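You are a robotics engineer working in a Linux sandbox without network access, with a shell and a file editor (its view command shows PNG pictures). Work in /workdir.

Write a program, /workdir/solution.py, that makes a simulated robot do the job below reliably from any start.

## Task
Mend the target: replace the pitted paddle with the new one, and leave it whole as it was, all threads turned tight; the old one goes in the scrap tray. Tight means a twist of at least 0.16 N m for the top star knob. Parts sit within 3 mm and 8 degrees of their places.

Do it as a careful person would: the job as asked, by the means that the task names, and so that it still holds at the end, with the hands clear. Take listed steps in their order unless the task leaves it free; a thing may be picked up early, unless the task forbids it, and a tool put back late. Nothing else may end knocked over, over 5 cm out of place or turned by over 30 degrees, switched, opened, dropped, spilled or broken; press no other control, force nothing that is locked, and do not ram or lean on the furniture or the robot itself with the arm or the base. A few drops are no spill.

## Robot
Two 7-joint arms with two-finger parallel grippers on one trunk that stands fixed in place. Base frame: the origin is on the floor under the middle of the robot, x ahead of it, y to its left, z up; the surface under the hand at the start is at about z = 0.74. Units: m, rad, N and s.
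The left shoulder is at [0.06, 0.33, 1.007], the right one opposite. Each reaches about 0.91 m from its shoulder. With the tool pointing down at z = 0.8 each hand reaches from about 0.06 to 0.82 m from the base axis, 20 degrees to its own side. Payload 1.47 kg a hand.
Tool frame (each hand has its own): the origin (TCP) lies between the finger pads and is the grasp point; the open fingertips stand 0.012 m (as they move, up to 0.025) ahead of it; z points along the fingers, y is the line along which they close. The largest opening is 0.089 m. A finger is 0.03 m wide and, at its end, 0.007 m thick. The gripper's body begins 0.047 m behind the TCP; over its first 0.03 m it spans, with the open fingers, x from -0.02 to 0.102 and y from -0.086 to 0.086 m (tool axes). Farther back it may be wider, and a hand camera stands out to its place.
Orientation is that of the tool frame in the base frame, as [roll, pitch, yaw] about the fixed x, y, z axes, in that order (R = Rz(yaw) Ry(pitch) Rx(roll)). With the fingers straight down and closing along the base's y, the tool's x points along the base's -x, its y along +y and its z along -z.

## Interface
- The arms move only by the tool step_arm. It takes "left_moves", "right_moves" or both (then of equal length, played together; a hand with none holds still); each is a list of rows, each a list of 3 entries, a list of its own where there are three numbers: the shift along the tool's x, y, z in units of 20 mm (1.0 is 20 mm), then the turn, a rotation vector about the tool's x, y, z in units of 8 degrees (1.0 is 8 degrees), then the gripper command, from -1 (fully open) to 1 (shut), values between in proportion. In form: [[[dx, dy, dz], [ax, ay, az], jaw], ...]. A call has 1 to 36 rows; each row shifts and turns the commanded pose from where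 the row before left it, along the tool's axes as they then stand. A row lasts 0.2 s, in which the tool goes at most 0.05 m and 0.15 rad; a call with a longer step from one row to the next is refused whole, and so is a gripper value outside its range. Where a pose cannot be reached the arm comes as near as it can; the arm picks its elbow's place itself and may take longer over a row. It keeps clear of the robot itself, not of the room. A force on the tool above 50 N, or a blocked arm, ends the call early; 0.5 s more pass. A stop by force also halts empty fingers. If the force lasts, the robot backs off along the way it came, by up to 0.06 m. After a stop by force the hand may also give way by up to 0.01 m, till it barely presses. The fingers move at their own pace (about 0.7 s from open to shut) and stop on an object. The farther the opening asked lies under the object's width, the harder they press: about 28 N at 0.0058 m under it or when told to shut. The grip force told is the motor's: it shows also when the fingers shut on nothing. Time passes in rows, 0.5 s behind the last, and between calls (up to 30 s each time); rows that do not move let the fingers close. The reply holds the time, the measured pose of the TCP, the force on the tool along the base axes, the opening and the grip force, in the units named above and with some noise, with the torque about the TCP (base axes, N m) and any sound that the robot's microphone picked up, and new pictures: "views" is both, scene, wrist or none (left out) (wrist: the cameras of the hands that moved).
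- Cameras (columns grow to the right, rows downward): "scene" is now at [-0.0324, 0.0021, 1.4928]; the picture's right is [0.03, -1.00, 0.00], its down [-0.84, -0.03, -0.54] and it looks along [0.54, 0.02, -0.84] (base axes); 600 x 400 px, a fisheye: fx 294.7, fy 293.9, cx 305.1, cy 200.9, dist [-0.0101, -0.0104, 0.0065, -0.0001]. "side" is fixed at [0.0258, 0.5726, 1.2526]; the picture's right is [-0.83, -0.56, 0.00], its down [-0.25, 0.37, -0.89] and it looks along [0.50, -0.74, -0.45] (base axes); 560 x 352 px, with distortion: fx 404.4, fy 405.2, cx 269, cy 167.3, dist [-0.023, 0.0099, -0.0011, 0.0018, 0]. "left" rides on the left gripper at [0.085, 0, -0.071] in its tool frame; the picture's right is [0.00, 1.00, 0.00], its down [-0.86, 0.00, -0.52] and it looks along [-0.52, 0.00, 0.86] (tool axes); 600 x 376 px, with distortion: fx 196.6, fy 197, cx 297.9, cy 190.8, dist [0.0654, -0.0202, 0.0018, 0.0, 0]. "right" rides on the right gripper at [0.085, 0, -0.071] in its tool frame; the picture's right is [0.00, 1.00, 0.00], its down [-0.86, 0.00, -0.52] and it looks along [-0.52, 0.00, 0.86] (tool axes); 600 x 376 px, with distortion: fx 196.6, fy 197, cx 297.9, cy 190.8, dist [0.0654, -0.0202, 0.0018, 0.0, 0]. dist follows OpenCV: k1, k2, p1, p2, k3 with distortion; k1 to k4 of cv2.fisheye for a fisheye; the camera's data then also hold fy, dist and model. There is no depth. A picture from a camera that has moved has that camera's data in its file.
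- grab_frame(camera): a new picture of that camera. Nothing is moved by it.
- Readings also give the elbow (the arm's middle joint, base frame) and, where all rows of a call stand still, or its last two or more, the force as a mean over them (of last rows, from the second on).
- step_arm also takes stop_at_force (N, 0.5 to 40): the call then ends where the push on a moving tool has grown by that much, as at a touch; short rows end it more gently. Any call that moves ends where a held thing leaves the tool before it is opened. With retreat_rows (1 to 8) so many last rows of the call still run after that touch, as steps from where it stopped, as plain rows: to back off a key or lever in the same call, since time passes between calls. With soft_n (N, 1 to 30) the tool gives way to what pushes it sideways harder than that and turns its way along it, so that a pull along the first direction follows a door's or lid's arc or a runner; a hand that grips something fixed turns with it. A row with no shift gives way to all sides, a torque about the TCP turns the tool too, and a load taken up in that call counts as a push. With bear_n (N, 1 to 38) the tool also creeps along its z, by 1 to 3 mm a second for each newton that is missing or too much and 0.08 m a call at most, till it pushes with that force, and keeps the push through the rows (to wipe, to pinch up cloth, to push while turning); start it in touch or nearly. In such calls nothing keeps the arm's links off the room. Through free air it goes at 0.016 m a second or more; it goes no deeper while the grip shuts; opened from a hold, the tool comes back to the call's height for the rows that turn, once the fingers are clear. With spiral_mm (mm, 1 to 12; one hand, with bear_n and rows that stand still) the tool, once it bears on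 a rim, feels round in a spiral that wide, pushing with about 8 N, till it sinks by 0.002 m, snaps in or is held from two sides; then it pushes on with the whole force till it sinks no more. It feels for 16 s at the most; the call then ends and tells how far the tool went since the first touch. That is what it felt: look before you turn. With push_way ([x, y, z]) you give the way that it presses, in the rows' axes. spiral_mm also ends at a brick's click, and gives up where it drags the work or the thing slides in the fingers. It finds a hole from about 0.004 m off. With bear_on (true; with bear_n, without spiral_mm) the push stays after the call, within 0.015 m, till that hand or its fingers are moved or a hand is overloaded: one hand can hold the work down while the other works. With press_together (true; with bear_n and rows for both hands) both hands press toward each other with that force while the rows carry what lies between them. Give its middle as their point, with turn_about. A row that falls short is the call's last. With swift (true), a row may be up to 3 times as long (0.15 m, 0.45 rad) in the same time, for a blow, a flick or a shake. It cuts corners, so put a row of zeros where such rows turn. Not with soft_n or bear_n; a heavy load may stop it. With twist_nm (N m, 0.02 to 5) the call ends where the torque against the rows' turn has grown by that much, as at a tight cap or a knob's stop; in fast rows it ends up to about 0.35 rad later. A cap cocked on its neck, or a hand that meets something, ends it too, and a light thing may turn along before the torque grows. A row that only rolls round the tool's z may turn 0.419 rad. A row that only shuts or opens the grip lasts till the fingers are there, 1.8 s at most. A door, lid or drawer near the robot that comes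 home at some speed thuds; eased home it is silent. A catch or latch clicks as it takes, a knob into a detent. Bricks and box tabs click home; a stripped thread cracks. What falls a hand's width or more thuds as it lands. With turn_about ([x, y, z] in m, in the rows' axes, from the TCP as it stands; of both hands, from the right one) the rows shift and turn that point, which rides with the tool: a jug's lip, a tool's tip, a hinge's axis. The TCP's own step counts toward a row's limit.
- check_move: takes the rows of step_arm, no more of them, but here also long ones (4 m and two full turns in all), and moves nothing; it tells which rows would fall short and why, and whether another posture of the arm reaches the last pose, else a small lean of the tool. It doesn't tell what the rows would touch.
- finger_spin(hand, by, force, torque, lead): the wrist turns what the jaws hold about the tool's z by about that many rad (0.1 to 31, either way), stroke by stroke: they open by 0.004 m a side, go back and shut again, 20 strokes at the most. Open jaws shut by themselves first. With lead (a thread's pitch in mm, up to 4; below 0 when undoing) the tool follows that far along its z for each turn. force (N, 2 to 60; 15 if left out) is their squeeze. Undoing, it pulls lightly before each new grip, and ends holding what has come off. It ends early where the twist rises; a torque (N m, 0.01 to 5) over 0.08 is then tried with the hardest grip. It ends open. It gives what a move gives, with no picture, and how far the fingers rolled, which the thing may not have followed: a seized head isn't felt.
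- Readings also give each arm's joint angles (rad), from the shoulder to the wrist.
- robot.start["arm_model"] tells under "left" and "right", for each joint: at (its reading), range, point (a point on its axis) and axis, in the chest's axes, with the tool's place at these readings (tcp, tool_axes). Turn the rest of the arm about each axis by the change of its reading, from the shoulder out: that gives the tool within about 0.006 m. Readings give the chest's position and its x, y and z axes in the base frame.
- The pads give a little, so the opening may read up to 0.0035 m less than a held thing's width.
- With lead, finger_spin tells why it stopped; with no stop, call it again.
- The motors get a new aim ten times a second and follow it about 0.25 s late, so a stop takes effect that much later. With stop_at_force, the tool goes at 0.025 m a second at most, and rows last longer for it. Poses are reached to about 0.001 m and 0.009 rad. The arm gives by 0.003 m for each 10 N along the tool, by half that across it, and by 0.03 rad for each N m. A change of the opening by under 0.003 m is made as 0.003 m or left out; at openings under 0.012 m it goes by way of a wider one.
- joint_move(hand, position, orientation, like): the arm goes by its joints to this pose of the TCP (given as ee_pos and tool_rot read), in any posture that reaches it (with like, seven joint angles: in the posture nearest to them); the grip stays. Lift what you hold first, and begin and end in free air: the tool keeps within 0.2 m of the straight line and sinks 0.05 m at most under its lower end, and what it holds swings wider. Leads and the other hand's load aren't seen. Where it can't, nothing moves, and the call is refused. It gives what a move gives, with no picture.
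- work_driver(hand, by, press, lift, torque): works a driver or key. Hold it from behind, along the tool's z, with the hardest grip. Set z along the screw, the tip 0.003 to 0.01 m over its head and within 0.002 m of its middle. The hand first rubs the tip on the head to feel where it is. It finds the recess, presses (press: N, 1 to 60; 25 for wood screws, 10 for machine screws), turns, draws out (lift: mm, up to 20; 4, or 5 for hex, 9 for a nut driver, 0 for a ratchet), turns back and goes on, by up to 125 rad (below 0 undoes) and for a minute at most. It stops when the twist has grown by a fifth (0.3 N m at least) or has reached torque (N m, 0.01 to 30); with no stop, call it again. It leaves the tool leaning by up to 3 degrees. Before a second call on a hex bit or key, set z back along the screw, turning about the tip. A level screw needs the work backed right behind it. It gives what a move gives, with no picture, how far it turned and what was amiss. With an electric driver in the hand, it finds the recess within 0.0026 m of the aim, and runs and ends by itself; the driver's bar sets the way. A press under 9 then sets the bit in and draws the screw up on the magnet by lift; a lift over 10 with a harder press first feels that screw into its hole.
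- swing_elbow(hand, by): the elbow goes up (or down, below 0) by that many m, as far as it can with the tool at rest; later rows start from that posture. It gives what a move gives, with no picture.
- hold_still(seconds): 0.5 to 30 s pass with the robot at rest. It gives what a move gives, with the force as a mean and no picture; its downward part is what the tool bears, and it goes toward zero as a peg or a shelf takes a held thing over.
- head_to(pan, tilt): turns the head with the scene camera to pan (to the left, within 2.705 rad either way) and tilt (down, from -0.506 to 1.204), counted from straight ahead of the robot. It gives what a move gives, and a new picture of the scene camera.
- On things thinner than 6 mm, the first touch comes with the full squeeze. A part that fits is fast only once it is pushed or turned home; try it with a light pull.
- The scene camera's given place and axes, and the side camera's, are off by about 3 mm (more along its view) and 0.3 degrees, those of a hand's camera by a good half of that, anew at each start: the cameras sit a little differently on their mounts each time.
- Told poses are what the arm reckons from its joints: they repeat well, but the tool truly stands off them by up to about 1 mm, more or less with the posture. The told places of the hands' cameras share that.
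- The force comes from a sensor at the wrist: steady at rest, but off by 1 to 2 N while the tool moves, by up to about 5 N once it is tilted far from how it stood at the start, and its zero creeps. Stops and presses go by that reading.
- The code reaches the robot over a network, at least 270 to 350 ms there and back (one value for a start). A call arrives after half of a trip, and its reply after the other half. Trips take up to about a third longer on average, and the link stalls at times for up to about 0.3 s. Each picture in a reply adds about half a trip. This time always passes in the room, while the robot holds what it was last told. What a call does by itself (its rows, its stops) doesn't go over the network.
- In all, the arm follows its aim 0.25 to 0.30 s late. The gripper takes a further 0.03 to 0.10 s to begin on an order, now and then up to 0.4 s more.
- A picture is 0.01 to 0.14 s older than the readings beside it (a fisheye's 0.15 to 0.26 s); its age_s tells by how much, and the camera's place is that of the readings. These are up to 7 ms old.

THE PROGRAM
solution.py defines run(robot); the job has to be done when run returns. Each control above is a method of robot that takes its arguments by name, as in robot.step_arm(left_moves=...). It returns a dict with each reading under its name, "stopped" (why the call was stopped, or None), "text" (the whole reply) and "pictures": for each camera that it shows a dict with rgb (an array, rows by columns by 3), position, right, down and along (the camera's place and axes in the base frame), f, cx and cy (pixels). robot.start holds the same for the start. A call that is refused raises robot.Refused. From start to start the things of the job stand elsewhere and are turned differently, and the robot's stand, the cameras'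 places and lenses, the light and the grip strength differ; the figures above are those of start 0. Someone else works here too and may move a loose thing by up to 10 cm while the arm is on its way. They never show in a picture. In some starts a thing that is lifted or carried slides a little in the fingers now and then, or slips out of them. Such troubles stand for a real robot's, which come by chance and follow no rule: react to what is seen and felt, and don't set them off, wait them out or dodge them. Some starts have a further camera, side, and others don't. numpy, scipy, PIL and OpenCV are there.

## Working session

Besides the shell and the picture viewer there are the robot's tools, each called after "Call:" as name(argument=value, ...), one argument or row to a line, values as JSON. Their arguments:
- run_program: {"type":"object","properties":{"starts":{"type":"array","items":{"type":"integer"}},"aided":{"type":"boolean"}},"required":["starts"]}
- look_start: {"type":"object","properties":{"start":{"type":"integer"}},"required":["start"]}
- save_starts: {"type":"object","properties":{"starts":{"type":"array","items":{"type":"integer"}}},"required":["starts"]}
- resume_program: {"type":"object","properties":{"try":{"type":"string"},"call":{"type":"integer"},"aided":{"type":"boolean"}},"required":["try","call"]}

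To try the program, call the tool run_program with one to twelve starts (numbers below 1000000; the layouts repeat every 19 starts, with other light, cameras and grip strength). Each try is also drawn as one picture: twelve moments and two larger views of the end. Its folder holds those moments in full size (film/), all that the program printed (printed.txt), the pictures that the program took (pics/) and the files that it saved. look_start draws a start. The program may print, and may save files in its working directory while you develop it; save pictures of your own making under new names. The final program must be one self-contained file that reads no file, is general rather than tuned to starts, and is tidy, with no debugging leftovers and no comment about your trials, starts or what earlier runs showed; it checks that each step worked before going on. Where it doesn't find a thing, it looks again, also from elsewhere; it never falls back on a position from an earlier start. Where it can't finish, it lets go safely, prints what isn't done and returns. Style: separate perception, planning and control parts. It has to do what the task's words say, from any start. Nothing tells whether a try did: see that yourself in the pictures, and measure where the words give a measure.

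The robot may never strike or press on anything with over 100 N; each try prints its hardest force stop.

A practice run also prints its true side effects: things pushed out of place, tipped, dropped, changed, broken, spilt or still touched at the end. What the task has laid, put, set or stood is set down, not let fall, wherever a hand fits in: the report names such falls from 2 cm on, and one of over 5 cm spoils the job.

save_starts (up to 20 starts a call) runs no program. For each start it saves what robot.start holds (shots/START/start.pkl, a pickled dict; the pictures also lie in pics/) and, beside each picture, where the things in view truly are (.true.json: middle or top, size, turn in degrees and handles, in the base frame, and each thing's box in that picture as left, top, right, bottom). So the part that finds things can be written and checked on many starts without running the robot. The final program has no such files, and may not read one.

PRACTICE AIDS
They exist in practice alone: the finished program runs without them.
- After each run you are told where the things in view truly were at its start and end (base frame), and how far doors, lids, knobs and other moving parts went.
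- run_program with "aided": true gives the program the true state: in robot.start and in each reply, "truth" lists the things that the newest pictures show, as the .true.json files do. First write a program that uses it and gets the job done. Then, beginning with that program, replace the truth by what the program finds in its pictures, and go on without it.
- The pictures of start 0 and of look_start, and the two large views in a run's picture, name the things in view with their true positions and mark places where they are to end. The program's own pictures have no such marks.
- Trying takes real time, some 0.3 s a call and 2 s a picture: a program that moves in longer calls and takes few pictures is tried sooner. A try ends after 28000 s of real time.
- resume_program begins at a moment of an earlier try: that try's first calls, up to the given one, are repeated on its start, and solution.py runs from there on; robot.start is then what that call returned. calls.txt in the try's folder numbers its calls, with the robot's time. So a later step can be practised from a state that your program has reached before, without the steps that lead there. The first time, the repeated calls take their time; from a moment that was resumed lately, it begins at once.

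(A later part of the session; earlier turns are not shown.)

```bash
cd /workdir; cut -c1-190 runs/012_start4/trace.txt | sed -n 1,175p
```

```text
   1.9 #1 prepare.reposture l 0  [0.3597 0.3604 1.12  ] F [0.0, -0.2, 0.1] Tz 0.0 w 0.0888 
   3.5 #2 prepare.reposture r 0  [ 0.3297 -0.4603  1.0993] F [-0.3, 0.1, 0.0] Tz -0.01 w 0.0888 
   4.6 #3 survey.view_from.travel r 1  [ 0.3296 -0.4604  1.1002] F [0.0, -0.3, -0.3] Tz -0.01 w 0.0888 
   6.8 #5 prepare.survey r 0 {'pan': -0.2, 'tilt': 0.95} [ 0.3296 -0.4604  1.1002] F [0.0, -0.5, -0.2] Tz -0.01 w 0.0888 
   9.9 #7 survey.view_from.travel r 7  [ 0.4505 -0.1998  1.1004] F [0.7, -0.1, -0.2] Tz 0.01 w 0.0888 
  12.6 #9 survey.view_from.travel r 6  [0.3704 0.0396 1.1001] F [0.8, 0.0, -0.3] Tz -0.01 w 0.0888 
  12.6    refine stand 3 0.99 at [ 0.396 -0.178  0.74 ] err [ 0.6 -0.9 -0. ] yaw -94.2/-94 tilt 0.0/0
  12.6    refine stand 3 0.26 at [ 0.37  -0.172  0.74 ] err [-24.9   4.9   0. ] yaw -70.0/-94 tilt 0.0/0
  12.6    refine stand 3 0.08 at [0.2   0.341 0.74 ] err [-195.3  517.8   -0. ] yaw 177.0/-94 tilt 0.0/0
  12.6    refine stand 3 0.96 at [ 0.396 -0.178  0.74 ] err [ 0.6 -0.9 -0. ] yaw 85.8/-94 tilt 0.0/0
  12.6    refine stand 3 0.27 at [ 0.388 -0.171  0.74 ] err [-6.7  6.5 -0. ] yaw -151.1/-94 tilt 0.0/0
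  12.6    refine block 3 0.85 at [ 0.4408 -0.3707  0.7398] yaw 90.1 tilt 0.0
  12.6    refine block 3 0.88 at [ 0.4409 -0.3706  0.7397] yaw -89.9 tilt 0.0
  12.6    refine block 3 0.11 at [ 0.4389 -0.3775  0.74  ] yaw 115.8 tilt 0.0
  12.6    refine block 3 0.12 at [ 0.4384 -0.3768  0.74  ] yaw -65.5 tilt 0.0
  12.6    refine block 3 0.10 at [ 0.4406 -0.3584  0.74  ] yaw 63.2 tilt 0.0
  12.6    refine block 3 0.12 at [ 0.44   -0.3583  0.74  ] yaw -116.4 tilt 0.0
  12.6    refine block 3 0.21 at [ 0.377  -0.6561  0.74  ] yaw 2.6 tilt 0.0
  12.6    refine block 3 0.22 at [ 0.3768 -0.6561  0.74  ] yaw -177.4 tilt 0.0
  12.6    refine block 3 0.22 at [ 0.4889 -0.365   0.74  ] yaw -0.4 tilt 0.0
  12.6    refine block 3 0.20 at [ 0.4889 -0.3609  0.74  ] yaw 179.4 tilt 0.0
  12.6    refine tray 3 0.33 at [0.449 0.022 0.74 ] err [ 14.3 -18.3  -0.1] yaw -0.0/-90 tilt 0.0/0
  12.6    refine tray 3 0.67 at [0.436 0.039 0.74 ] err [ 1.2 -1.3 -0.1] yaw 90.3/-90 tilt 0.0/0
  12.6    refine tray 3 0.52 at [0.422 0.056 0.74 ] err [-12.5  15.8   0.1] yaw 179.8/-90 tilt 0.0/0
  12.6    refine tray 3 0.16 at [0.432 0.056 0.74 ] err [-3.2 15.6 -0. ] yaw 152.2/-90 tilt 0.0/0
  12.6    refine tray 3 0.13 at [0.443 0.054 0.74 ] err [ 8.1 13.9  0. ] yaw 26.8/-90 tilt 0.0/0
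  12.6    refine new paddle 3 0.62 at [ 0.646 -0.288  0.752] err [ 40.7 -37.7  -2. ] yaw 136.9/-43 tilt 6.6/7
  12.6    refine new paddle 3 0.96 at [ 0.547 -0.196  0.753] err [ 0.5 -0.6 -1.3] yaw -42.9/-43 tilt 6.2/7
  12.6    refine new paddle 3 0.94 at [ 0.546 -0.197  0.755] err [-0.2 -0.8 -0.4] yaw -41.9/-43 tilt 4.5/7
  12.6    refine new paddle 3 0.54 at [ 0.651 -0.278  0.75 ] err [ 41.7 -32.7  -2.6] yaw 145.5/-43 tilt 9.6/7
  12.6    refine new paddle 3 0.48 at [ 0.548 -0.196  0.752] err [ 2.9  1.  -3.8] yaw -40.3/-43 tilt 79.3/7
  22.0 #11 circle_stand.view_from.travel r 6  [ 0.3951 -0.1774  0.9842] F [-0.1, 0.2, -0.2] Tz 0.0 w 0.0888 
  26.1 #13 circle_stand.view_from.travel r 13  [ 0.3958 -0.1775  0.9849] F [0.3, 0.1, -0.3] Tz 0.0 w 0.0888 
  30.2 #15 circle_stand.view_from.travel r 13  [ 0.3961 -0.1775  0.985 ] F [-0.1, -0.1, -0.1] Tz 0.0 w 0.0888 
  30.2    calibrate True [ 0.9321  0.0128 -1.3512 -0.2114  0.0187 -0.0176] 
          stand at [ 0.397 -0.177  0.74 ] err [ 1.5 -0.1  0.1] yaw -94.3/-94 tilt 0.0/0 
          white paddle at [ 0.396 -0.177  0.789] err [ 1.4 -0.4 -0.2] yaw -94.3/-94 tilt 0.3/0 
          lower sleeve at [ 0.396 -0.177  0.813] err [1.3 0.2 0.2] yaw -94.2/-94 tilt 0.0/0 
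          pitted paddle at [ 0.397 -0.177  0.836] err [ 1.4 -0.3 -1.3] yaw 86.1/86 tilt 0.7/1 
          upper sleeve at [ 0.396 -0.177  0.861] err [ 1.3 -0.7  0.5] yaw -94.3/-94 tilt 0.0/0 
          yellow paddle at [ 0.396 -0.177  0.884] err [ 1.2 -0.1 -1.2] yaw -94.3/-94 tilt 1.8/3 
          knob at [ 0.396 -0.177  0.914] err [ 1.4  0.2 -0.3] yaw -94.2/-94 tilt 0.5/0
  30.2 ===== find the target and the new paddle True
  30.2    grasp knob cost 0.0 open 0.052 [0.     0.     0.0217] yaw -199 room 0.0165
  33.3 #17 close_on.go_above.travel r 1  [ 0.3971 -0.1766  0.9849] F [-0.1, 0.4, -0.3] Tz 0.0 w 0.052 
  33.3    refine stand 1 1.00 at [ 0.396 -0.177  0.74 ] err [ 1.5 -0.1  0. ] yaw -94.3/-94 tilt 0.0/0
  33.3    refine block 1 0.63 at [ 0.443 -0.37   0.74 ] err [ 3.  -0.5 -0.3] yaw -90.7/-90 tilt 0.0/0
  33.3    refine stand 1 1.00 at [ 0.396 -0.177  0.74 ] err [ 1.5 -0.1  0. ] yaw -94.3/-94 tilt 0.0/0
  33.3    refine knob 1 0.89 at [ 0.396 -0.177  0.914] err [ 1.2  0.1 -0.5] yaw -94.4/-94 tilt 0.9/0
  33.3    grasp knob cost 0.0 open 0.052 [0.     0.     0.0217] yaw -199 room 0.0164
  35.2 #19 close_on.hover.move r 1  [ 0.3967 -0.1772  0.9653] F [0.0, 0.3, -0.1] Tz 0.0 w 0.052 
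  37.3 #20 pick.close_on.feel r 6 {'stop_at_force': 4} [ 0.3971 -0.1768  0.9349] F [0.1, 0.1, -0.1] Tz 0.01 w 0.052 
  38.8 #21 pick.close_on.grip r 1  [ 0.3968 -0.1775  0.9349] F [-0.7, -2.5, 0.3] Tz 0.0 w 0.0329 
  41.5 #22 take_off.pick.unscrew r 9  [ 0.3945 -0.1777  0.9359] F [-6.8, -2.6, 2.1] Tz -0.02 w 0.0329 
  43.0 #23 pick.unscrew.feel r 2 {'stop_at_force': 3} [ 0.3935 -0.1776  0.9355] F [-5.1, -3.1, 1.9] Tz -0.02 w 0.0329 STOP 2 (right hand): force the row's lin
  44.1 #24 pick.unscrew.move r 1  [ 0.3947 -0.1777  0.936 ] F [-6.3, -2.4, 1.8] Tz -0.02 w 0.0329 
  49.9 #25 pick.unscrew.regrip_knob r 17  [ 0.3956 -0.1767  0.9362] F [-3.4, 0.2, 1.0] Tz 0.02 w 0.0336 
  53.4 #26 take_off.pick.unscrew r 13  [ 0.3959 -0.1773  0.9372] F [-0.6, -0.6, 0.3] Tz 0.01 w 0.0336 
  54.8 #27 pick.unscrew.feel r 3 {'stop_at_force': 3} [ 0.3959 -0.1773  0.9372] F [-0.1, 0.0, -0.8] Tz 0.01 w 0.0336 STOP 3 (right hand): force the row's lin
  55.9 #28 pick.unscrew.move r 1  [ 0.3959 -0.1773  0.9372] F [-0.1, -0.1, -0.4] Tz 0.01 w 0.0336 
  60.9 #29 pick.unscrew.regrip_knob r 17  [ 0.3957 -0.1765  0.937 ] F [-2.8, -0.1, 0.6] Tz 0.01 w 0.0336 
  64.4 #30 take_off.pick.unscrew r 13  [ 0.3964 -0.1771  0.938 ] F [0.0, -0.4, -2.4] Tz -0.01 w 0.0336 
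  65.9 #31 pick.unscrew.feel r 3 {'stop_at_force': 3} [ 0.3964 -0.1771  0.938 ] F [-0.7, -0.5, 0.0] Tz 0.02 w 0.0336 STOP 3 (right hand): force the row's lin
  67.0 #32 pick.unscrew.move r 1  [ 0.3964 -0.1771  0.938 ] F [-0.3, -0.1, 0.1] Tz 0.02 w 0.0336 
  72.0 #33 pick.unscrew.regrip_knob r 17  [ 0.3957 -0.1765  0.9381] F [-2.9, 0.6, 0.4] Tz -0.01 w 0.0329 
  75.5 #34 take_off.pick.unscrew r 13  [ 0.3964 -0.1771  0.9392] F [-1.0, -0.5, 0.3] Tz -0.05 w 0.0329 
  76.9 #35 pick.unscrew.feel r 3 {'stop_at_force': 3} [ 0.3964 -0.1771  0.9392] F [-0.4, 0.0, -0.4] Tz 0.02 w 0.0329 STOP 2 (right hand): force the row's lin
  78.0 #36 pick.unscrew.move r 1  [ 0.3964 -0.1771  0.9392] F [-0.3, -0.2, -0.2] Tz 0.02 w 0.0329 
  83.5 #37 pick.unscrew.regrip_knob r 17  [ 0.3958 -0.1766  0.9394] F [-3.1, 0.4, 0.5] Tz -0.01 w 0.0336 
  87.0 #38 take_off.pick.unscrew r 13  [ 0.3963 -0.1772  0.9403] F [-0.6, -0.6, 0.0] Tz -0.01 w 0.0336 
  88.5 #39 pick.unscrew.feel r 3 {'stop_at_force': 3} [ 0.3963 -0.1772  0.9403] F [-0.4, -0.5, -0.8] Tz 0.0 w 0.0336 STOP 3 (right hand): force the row's lin
  89.6 #40 pick.unscrew.move r 1  [ 0.3963 -0.1772  0.9403] F [-0.1, -0.3, -0.4] Tz 0.0 w 0.0336 
  94.8 #41 pick.unscrew.regrip_knob r 17  [ 0.3958 -0.177   0.94  ] F [-3.7, 0.2, 1.1] Tz 0.0 w 0.0336 
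  98.3 #42 take_off.pick.unscrew r 13  [ 0.3957 -0.1773  0.9409] F [-3.6, -2.1, -1.8] Tz -0.03 w 0.0336 
  99.7 #43 pick.unscrew.feel r 3 {'stop_at_force': 3} [ 0.3957 -0.1773  0.9409] F [-1.0, -0.1, -0.2] Tz -0.01 w 0.0336 STOP 2 (right hand): force the row's lin
 100.8 #44 pick.unscrew.move r 1  [ 0.3957 -0.1774  0.9409] F [-3.1, 0.0, 0.2] Tz 0.0 w 0.0336 
 105.8 #45 pick.unscrew.regrip_knob r 17  [ 0.3955 -0.1772  0.941 ] F [-2.6, 0.6, 0.4] Tz 0.02 w 0.0329 
 109.3 #46 take_off.pick.unscrew r 13  [ 0.3958 -0.1774  0.942 ] F [-4.5, -2.1, 0.9] Tz -0.01 w 0.0329 
 110.8 #47 pick.unscrew.feel r 3 {'stop_at_force': 3} [ 0.3958 -0.1774  0.942 ] F [-0.8, 0.0, -0.4] Tz -0.02 w 0.0329 STOP 3 (right hand): force the row's lin
 111.9 #48 pick.unscrew.move r 1  [ 0.3958 -0.1774  0.942 ] F [-4.1, -2.3, 1.2] Tz -0.01 w 0.0329 
 117.7 #49 pick.unscrew.regrip_knob r 17  [ 0.3958 -0.1773  0.9419] F [-2.2, -0.2, -0.2] Tz 0.0 w 0.0336 
 121.2 #50 take_off.pick.unscrew r 13  [ 0.3963 -0.1773  0.943 ] F [-2.8, 0.1, -0.1] Tz 0.0 w 0.0336 
 122.8 #51 pick.unscrew.feel r 3 {'stop_at_force': 3} [ 0.3968 -0.1762  0.9476] F [0.0, 0.2, -0.4] Tz 0.0 w 0.0336 
 123.9 #52 pick.lift.feel r 1 {'stop_at_force': 5} [ 0.3964 -0.1766  0.9518] F [0.0, 0.1, -0.3] Tz 0.0 w 0.0336 
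 125.4 #53 lift.go_above.travel r 3  [ 0.3963 -0.1768  0.9851] F [0.1, 0.0, -0.4] Tz 0.01 w 0.0336 
 127.2 #54 park.go_above.travel r 4  [ 0.2877 -0.0716  0.9849] F [0.0, -0.3, -0.5] Tz 0.0 w 0.0336 
 127.2    refine stand 1 0.99 at [ 0.397 -0.177  0.74 ] err [ 2.4 -0.5  0. ] yaw -93.7/-94 tilt 0.0/0
 127.2    refine block 1 0.75 at [ 0.445 -0.369  0.74 ] err [ 5.4  0.9 -0.3] yaw -89.6/-90 tilt 0.0/0
 127.2    grip_on knob change [-1.4  0.1 -0.5 -0.1  0.7  5.6] share 0.63 at [ 0.289 -0.072  0.964] err [ 1.4  0.1 -0.5] yaw 114.4/-9 tilt 1.0/0
 130.2 #56 set_down.go_above.travel r 1  [ 0.2864 -0.0724  0.9851] F [0.1, -0.2, -0.4] Tz 0.0 w 0.0336 
 132.2 #57 park.set_down.move r 5  [ 0.2869 -0.0729  0.8255] F [0.2, 0.4, -0.5] Tz 0.01 w 0.0336 
 134.8 #58 park.set_down.feel r 9 {'stop_at_force': 3} [ 0.2859 -0.0734  0.7829] F [0.0, -0.1, -0.5] Tz 0.01 w 0.0336 
 137.0 #59 park.set_down.feel r 10 {'stop_at_force': 2} [ 0.2866 -0.0727  0.775 ] F [0.4, 0.0, -0.1] Tz 0.01 w 0.0336 STOP 6 (right hand): force the row's lin
 138.4 #60 leave.let_go.grip r 1  [ 0.2866 -0.0727  0.7749] F [0.3, 0.1, -0.2] Tz 0.01 w 0.052 
 139.9 #61 set_down.leave.move r 3  [ 0.2858 -0.073   0.8253] F [-0.1, 0.1, -0.2] Tz 0.0 w 0.052 
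 139.9    refine knob 1 0.99 at [ 0.289 -0.072  0.753] err [ 1.7  0.5 -1.2] yaw 116.4/-3 tilt 1.2/0
 139.9 ===== unscrew the knob True
 141.7 #63 recover.grip r 1  [ 0.2857 -0.073   0.825 ] F [0.0, 0.2, -0.4] Tz 0.0 w 0.052 
 149.2 #64 recover.feel r 33 {'stop_at_force': 12} [ 0.2873 -0.072   0.9841] F [0.1, -0.1, -0.2] Tz 0.01 w 0.052 
 149.2    grasp yellow paddle cost 0.7 open 0.038 [0.     0.     0.0223] yaw -274 room 0.0097
 157.3 #65 close_on.go_above.travel r 36  [ 0.3952 -0.1732  0.9839] F [0.1, 0.3, -0.1] Tz 0.0 w 0.038 
 158.4 #66 close_on.go_above.travel r 1  [ 0.3975 -0.1763  0.9846] F [-0.1, -0.1, -0.1] Tz 0.0 w 0.038 
 158.4    refine stand 1 0.99 at [ 0.397 -0.178  0.74 ] err [ 2.2 -0.9  0. ] yaw -93.7/-94 tilt 0.0/0
 158.4    refine block 1 1.00 at [ 0.441 -0.372  0.74 ] err [ 0.7 -1.7 -0.3] yaw -90.0/-90 tilt 0.0/0
 158.4    refine stand 1 0.99 at [ 0.397 -0.178  0.74 ] err [ 2.2 -0.9  0. ] yaw -93.7/-94 tilt 0.0/0
 158.4    refine yellow paddle 1 0.96 at [ 0.397 -0.178  0.885] err [ 1.  -1.   1.4] yaw -92.7/-93 tilt 0.6/3
 158.4    grasp yellow paddle cost 0.0 open 0.038 [0.     0.     0.0223] yaw -273 room 0.0105
 160.4 #68 close_on.hover.move r 2  [ 0.3984 -0.1767  0.9363] F [-0.1, -0.3, -0.2] Tz 0.01 w 0.038 
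 162.5 #69 pick.close_on.feel r 6 {'stop_at_force': 4} [ 0.3974 -0.178   0.9071] F [-0.1, 0.1, -0.2] Tz 0.01 w 0.038 
 164.0 #70 pick.close_on.grip r 1  [ 0.3961 -0.178   0.9072] F [-2.9, 0.4, 0.4] Tz 0.01 w 0.02 
 166.8 #71 pick.lift.feel r 9 {'stop_at_force': 5} [ 0.3973 -0.1784  0.9512] F [-0.2, 0.0, -1.2] Tz 0.0 w 0.02 
 168.3 #72 lift.go_above.travel r 3  [ 0.3975 -0.1786  0.9856] F [-0.1, -0.2, -1.2] Tz 0.01 w 0.02 
 172.1 #73 park.go_above.travel r 13  [ 0.5257 -0.1201  0.9849] F [-0.3, -0.2, -1.2] Tz 0.01 w 0.02 
 172.1    refine stand 1 1.00 at [ 0.397 -0.177  0.74 ] err [ 1.7 -0.1  0.1] yaw -93.6/-94 tilt 0.0/0
 172.1    refine block 1 0.65 at [ 0.441 -0.369  0.74 ] err [ 0.7  1.  -0.3] yaw -90.2/-90 tilt 0.0/0
 172.1    grip_on yellow paddle change [-2.1  0.3 -1.2  0.3 -2.9  0.2] share 0.96 at [ 0.528 -0.12   0.964] err [ 1.9 -0.6 -1. ] yaw -0.3/0 tilt 4.2/6
 174.3 #75 set_down.go_above.travel r 1  [ 0.526  -0.1194  0.9857] F [0.2, -0.2, -1.1] Tz 0.02 w 0.02 
 176.2 #76 park.set_down.move r 5  [ 0.5264 -0.1192  0.8253] F [0.0, -0.1, -1.2] Tz 0.01 w 0.02 
 178.9 #77 park.set_down.feel r 9 {'stop_at_force': 3} [ 0.5264 -0.1201  0.7831] F [0.3, -0.2, -1.5] Tz 0.01 w 0.02 
 180.9 #78 park.set_down.feel r 10 {'stop_at_force': 2} [ 0.5267 -0.1198  0.7756] F [0.2, 0.1, 0.2] Tz 0.01 w 0.02 STOP 5 (right hand): force the row's lin
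 182.6 #79 leave.let_go.grip r 1  [ 0.5266 -0.1199  0.7755] F [0.1, -0.4, -0.2] Tz 0.02 w 0.0384 
 184.2 #80 set_down.leave.move r 3  [ 0.517  -0.1202  0.8246] F [0.0, -0.2, -0.6] Tz 0.01 w 0.0384 
 184.2    refine yellow paddle 1 0.93 at [ 0.531 -0.121  0.754] err [ 1.9 -0.7 -0.8] yaw -1.1/0 tilt 6.7/8
 184.2 ===== take off the yellow paddle True
 185.9 #82 recover.grip r 1  [ 0.5174 -0.12    0.8245] F [0.0, -0.1, -0.3] Tz 0.01 w 0.0384 
 193.4 #83 recover.feel r 33 {'stop_at_force': 12} [ 0.5168 -0.1181  0.9856] F [0.1, -0.1, -0.3] Tz 0.01 w 0.0384 
 193.4    grasp upper sleeve cost 0.0 open 0.036 [0.     0.     0.0223] yaw -184 room 0.0098
 195.1 #84 close_on.go_above.travel r 3  [ 0.3959 -0.1778  0.9848] F [0.2, -0.3, -0.4] Tz 0.01 w 0.0352 
 195.1    refine stand 1 0.99 at [ 0.397 -0.178  0.74 ] err [ 2.1 -0.6  0.1] yaw -93.6/-94 tilt 0.0/0
 195.1    refine block 1 0.57 at [ 0.443 -0.369  0.74 ] err [ 3.   0.7 -0.3] yaw -90.0/-90 tilt 0.0/0
 195.1    refine stand 1 0.99 at [ 0.397 -0.178  0.74 ] err [ 2.1 -0.6  0.1] yaw -93.6/-94 tilt 0.0/0
 195.1    refine upper sleeve 1 0.89 at [ 0.397 -0.177  0.862] err [ 1.9 -0.3 -0.4] yaw -93.8/-93 tilt 0.9/2
 195.1    grasp upper sleeve cost 0.0 open 0.036 [0.     0.     0.0223] yaw -184 room 0.0100
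 197.3 #86 close_on.hover.move r 3  [ 0.3964 -0.1771  0.9147] F [0.2, -0.4, -0.2] Tz 0.01 w 0.0352 
 199.9 #87 pick.close_on.feel r 7 {'stop_at_force': 4} [ 0.3966 -0.178   0.8836] F [0.1, -0.3, -0.1] Tz 0.01 w 0.0352 
 201.2 #88 pick.close_on.grip r 1  [ 0.3969 -0.1778  0.8841] F [-0.1, 1.0, 0.4] Tz 0.01 w 0.0179 
 204.9 #89 pick.lift.feel r 14 {'stop_at_force': 5} [ 0.3968 -0.1778  0.949 ] F [-0.3, -0.1, -0.6] Tz 0.0 w 0.0179 
 206.5 #90 lift.go_above.travel r 3  [ 0.3965 -0.1781  0.985 ] F [0.0, 0.0, -0.8] Tz 0.0 w 0.0179 
 208.9 #91 park.go_above.travel r 3  [ 0.5033 -0.2394  0.9849] F [0.1, -0.3, -0.6] Tz 0.01 w 0.0179 
 208.9    refine stand 1 1.00 at [ 0.396 -0.178  0.74 ] err [ 1.5 -0.6  0. ] yaw -93.9/-94 tilt 0.0/0
 208.9    refine block 1 0.93 at [ 0.441 -0.371  0.74 ] err [ 0.6 -0.6 -0.4] yaw -90.0/-90 tilt 0.0/0
 208.9    grip_on upper sleeve change [-3.4  0.6  1.   0.1 -0.5  0.1] share 0.86 at [ 0.502 -0.24   0.961] err [ 0.4 -1.2 -1.6] yaw -90.1/-90 tilt 0.5/1
 211.6 #93 set_down.go_above.travel r 1  [ 0.5067 -0.2392  0.985 ] F [0.0, 0.3, -0.6] Tz 0.0 w 0.0179 
 213.7 #94 park.set_down.move r 5  [ 0.5066 -0.2393  0.8238] F [-0.2, 0.0, -0.5] Tz 0.01 w 0.0179 
 216.4 #95 park.set_down.feel r 9 {'stop_at_force': 3} [ 0.5074 -0.2392  0.7823] F [-0.1, 0.0, -0.7] Tz 0.01 w 0.0179 
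 218.7 #96 park.set_down.feel r 11 {'stop_at_force': 2} [ 0.5078 -0.2393  0.773 ] F [0.3, -0.3, -0.2] Tz 0.01 w 0.0179 STOP 7 (right hand): force the row's lin
 220.0 #97 leave.let_go.grip r 1  [ 0.5079 -0.2393  0.773 ] F [0.0, -0.2, -0.3] Tz 0.0 w 0.0361 
 221.5 #98 set_down.leave.move r 3  [ 0.5068 -0.2393  0.8234] F [-0.2, -0.4, -0.5] Tz 0.0 w 0.0361 
 221.5    refine upper sleeve 1 0.97 at [ 0.507 -0.24   0.749] err [ 0.6 -0.5 -2.5] yaw -90.1/-90 tilt 1.2/0
 221.5 ===== take off the sleeve True
 223.2 #100 recover.grip r 1  [ 0.507  -0.2392  0.8235] F [0.1, -0.1, -0.5] Tz 0.0 w 0.0361 
 230.7 #101 recover.feel r 33 {'stop_at_force': 12} [ 0.5053 -0.2393  0.9851] F [0.5, -0.2, -0.3] Tz 0.01 w 0.0361 
 230.7    grasp pitted paddle cost 5.2 open 0.038 [0.     0.     0.0333] yaw -93 room 0.0045
 233.8 #102 close_on.go_above.travel r 11  [ 0.3958 -0.1776  0.9844] F [-0.1, 0.1, -0.4] Tz 0.01 w 0.0389 
 233.8    refine stand 1 0.98 at [ 0.397 -0.177  0.74 ] err [ 2.3 -0.4  0.1] yaw -93.6/-94 tilt 0.0/0
 233.8    refine block 1 0.70 at [ 0.441 -0.373  0.74 ] err [ 1.4 -3.2 -0.3] yaw -90.9/-90 tilt 0.0/0
 233.8    refine stand 1 0.98 at [ 0.397 -0.177  0.74 ] err [ 2.3 -0.4  0.1] yaw -93.6/-94 tilt 0.0/0
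 233.8    refine pitted paddle 1 0.99 at [ 0.397 -0.177  0.837] err [1.7 0.  0.8] yaw 86.6/87 tilt 0.4/3
 233.8    grasp pitted paddle cost 2.5 open 0.038 [0.     0.     0.0305] yaw -93 room 0.0020
 236.2 #104 close_on.hover.move r 3  [ 0.3966 -0.1774  0.8972] F [0.2, 0.1, -0.1] Tz 0.01 w 0.0389 
 238.6 #105 pick.close_on.feel r 7 {'stop_at_force': 4} [ 0.397  -0.1775  0.8671] F [0.4, -0.1, -0.5] Tz 0.01 w 0.0389 
 240.1 #106 pick.close_on.grip r 1  [ 0.3961 -0.1773  0.8669] F [-2.3, -0.4, -0.2] Tz 0.0 w 0.02 
 244.8 #107 pick.lift.feel r 19 {'stop_at_force': 5} [ 0.397  -0.1777  0.9599] F [-0.2, -0.1, -1.2] Tz 0.0 w 0.02 
 246.3 #108 lift.go_above.travel r 3  [ 0.3968 -0.1776  0.9859] F [0.0, -0.5, -1.1] Tz 0.01 w 0.02 
 248.6 #109 scrap.go_above.travel r 6  [0.4043 0.0077 0.9851] F [0.2, -0.4, -1.7] Tz 0.02 w 0.02 
 248.6    refine stand 1 0.99 at [ 0.398 -0.178  0.74 ] err [ 2.6 -0.7  0.1] yaw -93.8/-94 tilt 0.0/0
 248.6    refine block 1 0.96 at [ 0.441 -0.37   0.74 ] err [ 1.5  0.2 -0.3] yaw -90.1/-90 tilt 0.0/0
 248.6    grip_on pitted paddle change [ -0.5   0.1  -0.7   0.  -10.1   0.6] share 0.53 at [0.409 0.011 0.956] err [ 1.8  0.8 -6.4] yaw 43.9/44 tilt 3.1/6
 248.6    refine tray 1 0.93 at [0.437 0.04  0.74 ] err [ 1.5 -0.  -0.4] yaw 90.0/-90 tilt 0.0/0
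 250.8 #111 set_down.go_above.travel r 2  [0.4016 0.0056 0.9857] F [0.0, -0.2, -0.8] Tz 0.01 w 0.02 
 252.7 #112 scrap.set_down.move r 5  [0.401  0.0066 0.8366] F [0.3, 0.3, -1.1] Tz 0.02 w 0.02 
 255.6 #113 scrap.set_down.feel r 9 {'stop_at_force': 3} [0.4014 0.0062 0.7947] F [-0.1, -0.1, -0.8] Tz 0.01 w 0.02 
 257.7 #114 scrap.set_down.feel r 11 {'stop_at_force': 2} [0.402  0.0065 0.7874] F [0.0, -0.1, -0.3] Tz 0.01 w 0.02 STOP 6 (right hand): force the row's lin
 259.1 #115 leave.let_go.grip r 1  [0.402  0.0064 0.7874] F [0.1, 0.0, -0.2] Tz 0.01 w 0.0384 
 260.6 #116 set_down.leave.move r 3  [ 0.3903 -0.0039  0.8348] F [0.2, -0.2, -0.4] Tz 0.01 w 0.0384 
```

```bash
cd /workdir; cut -c1-190 runs/012_start4/trace.txt | sed -n 176,340p | grep -v "refine block"
```

```text
 260.6    refine pitted paddle 1 0.77 at [0.41  0.013 0.758] err [ 2.2  0.9 -0.4] yaw 44.6/45 tilt 6.7/7
 260.6 ===== put the pitted paddle in the scrap tray True
 262.4 #118 recover.grip r 1  [ 0.3907 -0.0037  0.8348] F [0.2, 0.0, -0.4] Tz 0.01 w 0.0384 
 269.3 #119 recover.feel r 30 {'stop_at_force': 12} [ 0.391  -0.0035  0.9866] F [0.1, 0.2, -0.2] Tz 0.0 w 0.0384 
 269.3    grasp new paddle cost 0.2 open 0.038 [0.     0.     0.0223] yaw -223 room 0.0093
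 272.9 #120 close_on.go_above.travel r 13  [ 0.5453 -0.1932  0.9861] F [-0.1, -0.7, -0.6] Tz 0.02 w 0.0384 
 272.9    refine stand 1 1.00 at [ 0.397 -0.178  0.74 ] err [ 2.  -1.   0.1] yaw -93.6/-94 tilt 0.0/0
 272.9    refine new paddle 1 1.00 at [ 0.549 -0.196  0.753] err [ 2.2 -0.5 -1.3] yaw -43.1/-43 tilt 6.8/7
 272.9    grasp new paddle cost 0.0 open 0.038 [0.     0.     0.0223] yaw -223 room 0.0084
 275.7 #122 close_on.hover.move r 6  [ 0.5459 -0.1863  0.8357] F [0.4, -0.6, 0.0] Tz 0.01 w 0.0384 
 275.7    refine new paddle 2 0.93 at [ 0.549 -0.196  0.754] err [ 1.8 -0.4  0.7] yaw -43.6/-43 tilt 8.8/7
 275.7    grasp new paddle cost 0.0 open 0.038 [0.     0.     0.0223] yaw -224 room 0.0086
 277.5 #124 close_on.hover.move r 1  [ 0.5433 -0.187   0.8159] F [0.3, -0.4, -0.3] Tz 0.01 w 0.0384 
 280.2 #125 pick.close_on.feel r 9 {'stop_at_force': 4} [ 0.5473 -0.1941  0.7758] F [0.1, -0.3, -0.3] Tz 0.02 w 0.0384 
 281.5 #126 pick.close_on.grip r 1  [ 0.5472 -0.1941  0.7761] F [0.0, -0.6, -0.2] Tz 0.01 w 0.02 
 283.3 #127 pick.lift.feel r 4 {'stop_at_force': 5} [ 0.5472 -0.1931  0.7963] F [0.4, -0.6, -1.3] Tz 0.01 w 0.02 
 285.6 #128 lift.go_above.travel r 7  [ 0.5472 -0.1935  0.9857] F [0.4, -0.4, -1.4] Tz 0.0 w 0.02 
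 290.0 #129 bring_over_post.go_above.travel r 17  [ 0.3973 -0.1784  0.9849] F [0.1, -0.1, -1.7] Tz 0.01 w 0.02 
 290.0    refine stand 1 0.98 at [ 0.397 -0.177  0.74 ] err [ 2.4 -0.2  0.1] yaw -93.6/-94 tilt 0.0/0
 290.0    grip_on new paddle change [-1.4  0.3 -1.9 -0.  -0.6  0. ] share 0.92 at [ 0.399 -0.178  0.964] err [1.5 2.  2. ] yaw 86.3/86 tilt 0.5/2
 290.0    refine stand 1 0.98 at [ 0.397 -0.177  0.74 ] err [ 2.4 -0.2  0.1] yaw -93.6/-94 tilt 0.0/0
 292.1 #131 put_on.slide_on.move r 2  [ 0.3977 -0.1771  0.9597] F [0.3, -0.2, -1.1] Tz 0.01 w 0.02 
 293.6 #132 put_on.slide_on.feel r 3 {'stop_at_force': 3} [ 0.3967 -0.1758  0.9496] F [0.2, -0.1, -1.3] Tz 0.01 w 0.02 
 295.5 #133 put_on.slide_on.feel r 17 {'stop_at_force': 3} [ 0.3976 -0.1753  0.9349] F [0.0, -0.6, 0.1] Tz 0.01 w 0.02 STOP 5 (right hand): force the row's lin
 306.6 #134 put_on.slide_on.seek_hole r 5 {'bear_n': 4, 'spiral_mm': 4} [ 0.3958 -0.1754  0.8747] F [0.3, -0.4, -1.3] Tz 0.01 w 0.02 the right tool went since the first touch: [-0.0016, 0.00
 308.0 #135 put_on.slide_on.feel r 2 {'stop_at_force': 3} [ 0.3959 -0.1754  0.8719] F [-0.1, -0.3, -1.2] Tz 0.01 w 0.02 STOP 2 (right hand): force the row's lin
 314.6 #136 put_on.slide_on.seek_hole r 5 {'bear_n': 7, 'spiral_mm': 4} [ 0.3953 -0.1763  0.8657] F [-0.7, -1.1, 0.8] Tz 0.0 w 0.02 the right tool went since the first touch: [-0.0007, -0.00
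 315.7 #137 put_on.slide_on.feel r 1 {'stop_at_force': 3} [ 0.395  -0.1761  0.8688] F [0.5, 0.4, -1.4] Tz 0.01 w 0.02 
 317.0 #138 leave.let_go.grip r 1  [ 0.3951 -0.1761  0.8689] F [0.3, -0.1, -0.6] Tz 0.01 w 0.0384 
 318.6 #139 put_on.leave.move r 3  [ 0.3945 -0.1766  0.9182] F [0.4, -0.2, -0.5] Tz 0.01 w 0.0384 
 320.3 #140 leave.go_above.travel r 4  [ 0.395  -0.1762  0.9855] F [0.3, -0.1, 0.0] Tz 0.0 w 0.0384 
 320.3    refine new paddle 1 0.98 at [ 0.397 -0.177  0.837] err [1.7 0.  1.3] yaw 86.2/86 tilt 1.5/3
 320.3 ===== put on the new paddle True
 320.3    grasp upper sleeve cost 0.0 open 0.036 [0.     0.     0.0223] yaw -90 room 0.0062
 323.3 #142 close_on.go_above.travel r 3  [ 0.5066 -0.2386  0.9848] F [0.7, -0.1, -0.4] Tz 0.01 w 0.0352 
 323.3    refine stand 1 0.98 at [ 0.397 -0.178  0.74 ] err [ 1.8 -0.6 -0. ] yaw -93.7/-94 tilt 0.0/0
 323.3    refine upper sleeve 1 0.91 at [ 0.508 -0.241  0.749] err [ 1.7 -2.  -2.4] yaw -89.9/-90 tilt 2.4/0
 323.3    grasp upper sleeve cost 0.0 open 0.036 [0.     0.     0.0223] yaw -90 room 0.0063
 326.9 #144 close_on.hover.move r 6  [ 0.5084 -0.2407  0.8308] F [0.5, -0.2, -0.1] Tz 0.01 w 0.0352 
 326.9    refine upper sleeve 2 0.95 at [ 0.508 -0.241  0.748] err [ 1.9 -2.3 -3.1] yaw -89.8/-90 tilt 2.8/0
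 326.9    grasp upper sleeve cost 0.0 open 0.036 [0.     0.     0.0223] yaw -90 room 0.0056
 328.7 #146 close_on.hover.move r 1  [ 0.5086 -0.2412  0.8108] F [0.2, -0.1, -0.2] Tz 0.0 w 0.0352 
 331.5 #147 pick.close_on.feel r 9 {'stop_at_force': 4} [ 0.5072 -0.2407  0.7695] F [0.2, -0.1, -0.1] Tz 0.01 w 0.0352 
 333.3 #148 pick.close_on.grip r 1  [ 0.5072 -0.2408  0.7698] F [0.2, 0.0, -0.3] Tz 0.01 w 0.0179 
 335.0 #149 pick.lift.feel r 4 {'stop_at_force': 5} [ 0.5074 -0.241   0.7895] F [0.4, -0.2, -0.5] Tz 0.0 w 0.0179 
 337.3 #150 lift.go_above.travel r 7  [ 0.5073 -0.2407  0.9846] F [0.6, 0.1, -0.5] Tz 0.01 w 0.0179 
 340.8 #151 bring_over_post.go_above.travel r 13  [ 0.397  -0.1765  0.985 ] F [0.4, -0.4, -0.3] Tz 0.0 w 0.0179 
 340.8    refine stand 1 0.99 at [ 0.397 -0.178  0.74 ] err [ 2.  -0.8  0.1] yaw -93.7/-94 tilt 0.0/0
 340.8    grip_on upper sleeve change [-3.   0.5  0.5  0.  -0.7  0.3] share 0.84 at [ 0.4   -0.176  0.962] err [ 4.6  0.5 -4.4] yaw 8.7/9 tilt 0.7/0
 340.8    refine stand 1 0.99 at [ 0.397 -0.178  0.74 ] err [ 2.  -0.8  0.1] yaw -93.7/-94 tilt 0.0/0
 342.8 #153 put_on.slide_on.move r 2  [ 0.3943 -0.1782  0.9596] F [0.1, 0.0, -0.2] Tz 0.0 w 0.0179 
 344.1 #154 put_on.slide_on.feel r 2 {'stop_at_force': 3} [ 0.3947 -0.1783  0.9496] F [-0.2, 0.0, -0.2] Tz 0.0 w 0.0179 
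 345.9 #155 put_on.slide_on.feel r 15 {'stop_at_force': 3} [ 0.3957 -0.1778  0.9391] F [3.6, 2.0, -1.0] Tz 0.0 w 0.0179 STOP 4 (right hand): force the row's lin
 358.6 #156 put_on.slide_on.seek_hole r 5 {'bear_n': 4, 'spiral_mm': 4} [ 0.3984 -0.1764  0.8798] F [-1.1, -0.5, 5.0] Tz 0.01 w 0.0179 the right tool went since the first touch: [0.0025, 0.0
 360.0 #157 put_on.slide_on.feel r 1 {'stop_at_force': 3} [ 0.3984 -0.1764  0.8798] F [0.9, 0.4, 0.3] Tz 0.01 w 0.0179 STOP 1 (right hand): force the row's lin
 361.3 #158 leave.let_go.grip r 1  [ 0.3981 -0.1767  0.8794] F [0.3, -0.1, -0.2] Tz 0.0 w 0.0361 
 362.8 #159 put_on.leave.move r 3  [ 0.4009 -0.175   0.9304] F [0.2, 0.1, -0.4] Tz 0.01 w 0.0361 
 364.6 #160 leave.go_above.travel r 4  [ 0.4011 -0.175   0.9854] F [0.4, -0.2, -0.5] Tz 0.0 w 0.0361 
 364.6    refine upper sleeve 1 0.80 at [ 0.397 -0.177  0.861] err [ 2.  -0.5 -0.9] yaw 8.9/10 tilt 0.9/3
 364.6 ===== put back the sleeve True
 364.6    grasp yellow paddle cost 0.5 open 0.038 [0.     0.     0.0223] yaw -181 room 0.0094
 371.0 #162 close_on.go_above.travel r 24  [ 0.5279 -0.1218  0.9849] F [0.4, -0.2, -0.2] Tz 0.01 w 0.0389 
 371.0    refine stand 1 1.00 at [ 0.397 -0.177  0.74 ] err [ 1.8 -0.   0.1] yaw -93.8/-94 tilt 0.0/0
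 371.0    refine yellow paddle 1 0.99 at [ 0.531 -0.121  0.753] err [ 2.  -0.3 -0.8] yaw -0.7/0 tilt 7.8/8
 371.0    grasp yellow paddle cost 0.0 open 0.038 [0.     0.     0.0223] yaw -180 room 0.0078
 373.8 #164 close_on.hover.move r 6  [ 0.5206 -0.1269  0.835 ] F [0.6, -0.1, -0.5] Tz 0.01 w 0.0389 
 373.8    refine yellow paddle 2 0.97 at [ 0.531 -0.121  0.753] err [ 1.9 -0.3  1. ] yaw -0.3/0 tilt 10.2/8
 373.8    grasp yellow paddle cost 0.0 open 0.038 [0.     0.     0.0223] yaw -180 room 0.0071
 375.8 #166 close_on.hover.move r 1  [ 0.5197 -0.1251  0.814 ] F [0.1, 0.4, -0.3] Tz 0.0 w 0.0389 
 378.3 #167 pick.close_on.feel r 8 {'stop_at_force': 4} [ 0.5275 -0.1231  0.7763] F [0.1, -0.1, -0.1] Tz 0.01 w 0.0389 
 379.8 #168 pick.close_on.grip r 1  [ 0.5272 -0.1232  0.7764] F [-0.2, -0.4, 0.4] Tz 0.0 w 0.02 
 381.7 #169 pick.lift.feel r 5 {'stop_at_force': 5} [ 0.527  -0.123   0.7953] F [0.2, 0.1, -1.1] Tz 0.0 w 0.02 
 384.0 #170 lift.go_above.travel r 7  [ 0.5278 -0.1234  0.9853] F [0.4, 0.3, -1.2] Tz 0.0 w 0.02 
 387.6 #171 bring_over_post.go_above.travel r 13  [ 0.3975 -0.1783  0.985 ] F [0.2, -0.2, -1.2] Tz 0.0 w 0.02 
 387.6    refine stand 1 0.98 at [ 0.397 -0.178  0.74 ] err [ 2.3 -1.   0. ] yaw -93.7/-94 tilt 0.0/0
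 387.6    grip_on yellow paddle change [-2.9  0.3  1.   0.1 -0.6 -0.9] share 0.95 at [ 0.399 -0.177  0.962] err [1.6 0.  0.2] yaw -93.0/-93 tilt 0.7/3
 387.6    refine stand 1 0.98 at [ 0.397 -0.178  0.74 ] err [ 2.3 -1.   0. ] yaw -93.7/-94 tilt 0.0/0
 389.7 #173 put_on.slide_on.move r 2  [ 0.3977 -0.1807  0.963 ] F [0.0, -0.1, -1.2] Tz 0.01 w 0.02 
 391.2 #174 put_on.slide_on.feel r 3 {'stop_at_force': 3} [ 0.3975 -0.1804  0.9518] F [0.5, 0.0, -0.8] Tz 0.01 w 0.02 
 392.7 #175 put_on.slide_on.feel r 10 {'stop_at_force': 3} [ 0.3981 -0.1804  0.9472] F [0.0, -0.3, 0.0] Tz 0.01 w 0.02 STOP 3 (right hand): force the row's lin
 397.2 #176 put_on.slide_on.seek_hole r 5 {'bear_n': 4, 'spiral_mm': 4} [ 0.3964 -0.1802  0.9345] F [-0.2, 0.8, -0.6] Tz 0.0 w 0.02 the right tool went since the first touch: [-0.0014, 0.000
 398.5 #177 put_on.slide_on.feel r 7 {'stop_at_force': 3} [ 0.3965 -0.1799  0.9345] F [-0.4, 0.2, -0.9] Tz 0.01 w 0.02 STOP 2 (right hand): force the row's lin
 419.5 #178 put_on.slide_on.seek_hole r 5 {'bear_n': 7, 'spiral_mm': 4} [ 0.3952 -0.1787  0.9067] F [4.1, 1.3, 7.9] Tz 0.0 w 0.02 the right tool went since the first touch: [-0.0009, 0.0, -0
 420.8 #179 put_on.slide_on.feel r 1 {'stop_at_force': 3} [ 0.3953 -0.1787  0.9068] F [0.3, 0.0, 0.8] Tz 0.01 w 0.02 STOP 1 (right hand): force the row's lin
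 422.3 #180 leave.let_go.grip r 1  [ 0.3952 -0.1787  0.9068] F [0.0, -0.2, 0.0] Tz 0.01 w 0.0384 
 423.9 #181 put_on.leave.move r 3  [ 0.3942 -0.1781  0.9571] F [0.1, 0.1, -0.6] Tz 0.0 w 0.0384 
 425.4 #182 leave.go_above.travel r 3  [ 0.3944 -0.1778  0.9855] F [0.3, -0.1, 0.2] Tz 0.0 w 0.0384 
 425.4    refine yellow paddle 1 0.98 at [ 0.397 -0.178  0.885] err [ 1.6 -1.1  1.5] yaw -94.0/-94 tilt 0.3/3
 425.4 ===== put back the yellow paddle True
 425.4    grasp knob cost 0.3 open 0.052 [0.     0.     0.0217] yaw -169 room 0.0050
 430.0 #184 close_on.go_above.travel r 14  [ 0.2887 -0.0731  0.9847] F [0.5, 0.1, -0.3] Tz 0.01 w 0.0513 
 430.0    refine stand 1 0.99 at [ 0.397 -0.177  0.74 ] err [ 1.3 -0.3  0. ] yaw -93.3/-93 tilt 0.0/0
 430.0    refine knob 1 0.98 at [ 0.288 -0.073  0.753] err [ 0.8  0.2 -1.1] yaw 116.7/-3 tilt 1.4/0
 430.0    grasp knob cost 0.0 open 0.052 [0.     0.     0.0217] yaw -168 room 0.0058
 432.9 #186 close_on.hover.move r 6  [ 0.2878 -0.0723  0.8344] F [0.2, -0.2, -0.1] Tz 0.01 w 0.0513 
 432.9    refine knob 2 0.95 at [ 0.288 -0.073  0.753] err [ 0.6  0.  -1.2] yaw 116.7/-3 tilt 0.2/0
 432.9    grasp knob cost 0.0 open 0.052 [0.     0.     0.0217] yaw -168 room 0.0060
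 434.8 #188 close_on.hover.move r 1  [ 0.2872 -0.0727  0.8148] F [0.6, -0.2, 0.0] Tz 0.01 w 0.0513 
 437.6 #189 pick.close_on.feel r 9 {'stop_at_force': 4} [ 0.2878 -0.0726  0.7739] F [0.6, -0.4, 0.2] Tz 0.01 w 0.0513 
 439.4 #190 pick.close_on.grip r 1  [ 0.2878 -0.0726  0.774 ] F [0.5, -0.4, 0.0] Tz 0.01 w 0.0329 
 441.4 #191 pick.lift.feel r 5 {'stop_at_force': 5} [ 0.2875 -0.0728  0.7937] F [0.2, -0.4, -0.6] Tz 0.0 w 0.0329 
 443.7 #192 lift.go_above.travel r 7  [ 0.2871 -0.0729  0.9845] F [0.6, -0.3, -0.4] Tz 0.01 w 0.0329 
 449.0 #193 bring_over_post.go_above.travel r 22  [ 0.3968 -0.1783  0.9842] F [0.4, -0.1, -0.2] Tz 0.01 w 0.0329 
 449.0    refine stand 1 0.99 at [ 0.398 -0.178  0.74 ] err [ 1.5 -0.8  0. ] yaw -93.4/-93 tilt 0.0/0
 449.0    grip_on knob change [-2.5  0.2 -1.5  0.   0.6  0. ] share 0.73 at [ 0.399 -0.178  0.964] err [ 1.5 -0.1 -0. ] yaw -65.9/174 tilt 0.7/0
 449.0    refine stand 1 0.99 at [ 0.398 -0.178  0.74 ] err [ 1.5 -0.8  0. ] yaw -93.4/-93 tilt 0.0/0
 451.9 #195 screw_on.slide_on.move r 2  [ 0.3942 -0.1786  0.9597] F [0.3, 0.0, -0.3] Tz 0.01 w 0.0329 
 453.2 #196 screw_on.slide_on.feel r 2 {'stop_at_force': 3} [ 0.3954 -0.1785  0.9504] F [0.2, -0.1, -0.4] Tz 0.01 w 0.0329 
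 454.7 #197 screw_on.slide_on.feel r 3 {'stop_at_force': 3} [ 0.3954 -0.1777  0.9451] F [0.2, -0.1, 0.1] Tz 0.0 w 0.0329 STOP 3 (right hand): force the row's lin
 465.6 #198 screw_on.slide_on.seek_hole r 5 {'bear_n': 4, 'spiral_mm': 4} [ 0.3944 -0.1775  0.9415] F [2.6, 0.0, -0.8] Tz 0.01 w 0.0329 the right tool went since the first touch: [-0.0006, 0
 466.9 #199 screw_on.slide_on.feel r 1 {'stop_at_force': 3} [ 0.3945 -0.1773  0.9414] F [0.5, -0.4, 0.1] Tz 0.01 w 0.0329 STOP 1 (right hand): force the row's lin
 475.9 #200 screw_on r 36 {'bear_n': 3, 'twist_nm': 0.1} [ 0.3958 -0.1783  0.9407] F [-0.7, 3.9, 2.3] Tz 0.04 w 0.0329 
 481.4 #201 screw_on.regrip_knob r 17  [ 0.3974 -0.1769  0.9396] F [0.4, 0.0, -0.2] Tz 0.01 w 0.0336 
 485.3 #202 screw_on r 13 {'bear_n': 3, 'twist_nm': 0.1} [ 0.3964 -0.1758  0.9385] F [-0.7, 3.0, 0.5] Tz 0.04 w 0.0336 
 490.3 #203 screw_on.regrip_knob r 17  [ 0.3976 -0.1769  0.938 ] F [0.3, -0.1, -0.3] Tz 0.03 w 0.0336 
 494.2 #204 screw_on r 13 {'bear_n': 3, 'twist_nm': 0.1} [ 0.3964 -0.1756  0.937 ] F [-1.1, 2.1, 0.7] Tz 0.03 w 0.0336 
 499.3 #205 screw_on.regrip_knob r 17  [ 0.3973 -0.1769  0.9366] F [0.4, -0.9, 0.0] Tz 0.0 w 0.0329 
 504.6 #206 screw_on r 13 {'bear_n': 3, 'twist_nm': 0.1} [ 0.3964 -0.1756  0.9357] F [-2.2, 1.6, 2.4] Tz 0.03 w 0.0329 
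 510.4 #207 screw_on.regrip_knob r 17  [ 0.3972 -0.177   0.9347] F [0.5, -0.3, -0.2] Tz 0.03 w 0.0336 
 514.4 #208 screw_on r 13 {'bear_n': 3, 'twist_nm': 0.1} [ 0.3964 -0.176   0.9338] F [-2.0, 1.5, 2.4] Tz 0.03 w 0.0336 
 519.9 #209 screw_on.regrip_knob r 17  [ 0.3971 -0.1769  0.9333] F [0.5, -0.1, 0.0] Tz 0.03 w 0.0336 
 523.8 #210 screw_on r 13 {'bear_n': 3, 'twist_nm': 0.1} [ 0.3963 -0.1758  0.9323] F [-2.6, 1.7, 2.5] Tz 0.04 w 0.0336 
 529.8 #211 screw_on.regrip_knob r 17  [ 0.3971 -0.1771  0.9317] F [0.3, -0.5, -0.1] Tz 0.01 w 0.0329 
 535.9 #212 screw_on r 25 {'bear_n': 3, 'twist_nm': 0.1} [ 0.3965 -0.1758  0.9306] F [-3.3, 2.3, 3.9] Tz 0.03 w 0.0329 
 542.3 #213 screw_on.regrip_knob r 17  [ 0.3971 -0.1769  0.9303] F [0.3, -0.3, -0.1] Tz 0.0 w 0.0336 
 546.0 #214 screw_on r 25 {'bear_n': 3, 'twist_nm': 0.1} [ 0.3957 -0.1779  0.9297] F [-0.2, -0.6, 0.3] Tz -0.14 w 0.0336 STOP 13 (right hand): the torque grew by the amount asked; the comman
 550.2 #215 screw_on.regrip_knob r 10  [ 0.3976 -0.1771  0.9301] F [1.1, 2.6, -0.1] Tz -0.05 w 0.0329 
 551.8 #216 screw_on.tighten r 3  [ 0.3976 -0.1771  0.9301] F [1.2, 2.6, -0.1] Tz -0.06 w 0.0329 
 553.3 #217 screw_on.tighten r 3  [ 0.3977 -0.1771  0.9301] F [1.3, 2.1, -0.2] Tz 0.17 w 0.0329 
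 554.8 #218 screw_on.tighten r 3  [ 0.3977 -0.1772  0.9301] F [1.2, 2.5, -0.5] Tz 0.2 w 0.0329 
 556.4 #219 screw_on.grip r 1  [ 0.3973 -0.1783  0.93  ] F [0.3, -0.3, -0.4] Tz 0.0 w 0.0513 
 558.0 #220 screw_on.go_above.travel r 4  [ 0.3978 -0.1776  0.9849] F [0.5, -0.3, -0.4] Tz 0.0 w 0.0515 
 558.0 ===== screw the knob on tight True
 559.1 #221 circle_stand.view_from.travel r 1  [ 0.3978 -0.1776  0.9848] F [0.6, -0.2, -0.1] Tz 0.01 w 0.0515 
 563.3 #223 circle_stand.view_from.travel r 13  [ 0.3979 -0.1779  0.9847] F [0.2, -0.1, -0.2] Tz 0.01 w 0.0513 
 567.5 #225 circle_stand.view_from.travel r 13  [ 0.3979 -0.1776  0.9852] F [0.5, -0.4, -0.1] Tz 0.01 w 0.0515 
 567.5    calibrate True [ 1.0558  0.0867 -1.4745 -0.2208 -0.0244  0.0127] 
          stand at [ 0.398 -0.177  0.74 ] err [ 1.6 -0.5  0.1] yaw -93.6/-93 tilt 0.0/0 
          white paddle at [ 0.398 -0.177  0.789] err [ 1.3 -0.8 -0. ] yaw -93.5/-93 tilt 0.5/0 
          lower sleeve at [ 0.398 -0.177  0.813] err [ 1.7 -0.3  0.4] yaw -93.3/-93 tilt 0.0/0 
          new paddle at [ 0.398 -0.177  0.837] err [ 2.1  0.2 -0.1] yaw 86.4/86 tilt 1.0/1 
          upper sleeve at [ 0.397 -0.177  0.862] err [1.4 0.1 0.5] yaw 9.3/11 tilt 0.9/1 
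          yellow paddle at [ 0.398 -0.177  0.884] err [ 1.8 -0.6 -0.9] yaw -93.8/-94 tilt 1.8/3 
          knob at [ 0.397 -0.177  0.914] err [ 1.4 -0.2 -0.2] yaw -72.3/172 tilt 0.2/0
 567.5 ===== check the target True
 573.5 #227 withdraw.travel r 19  [ 0.3314 -0.4603  1.1011] F [0.5, 0.0, -0.4] Tz 0.01 w 0.0515 
 573.5 ===== let go and draw back True
 573.5 END cpu 16
```

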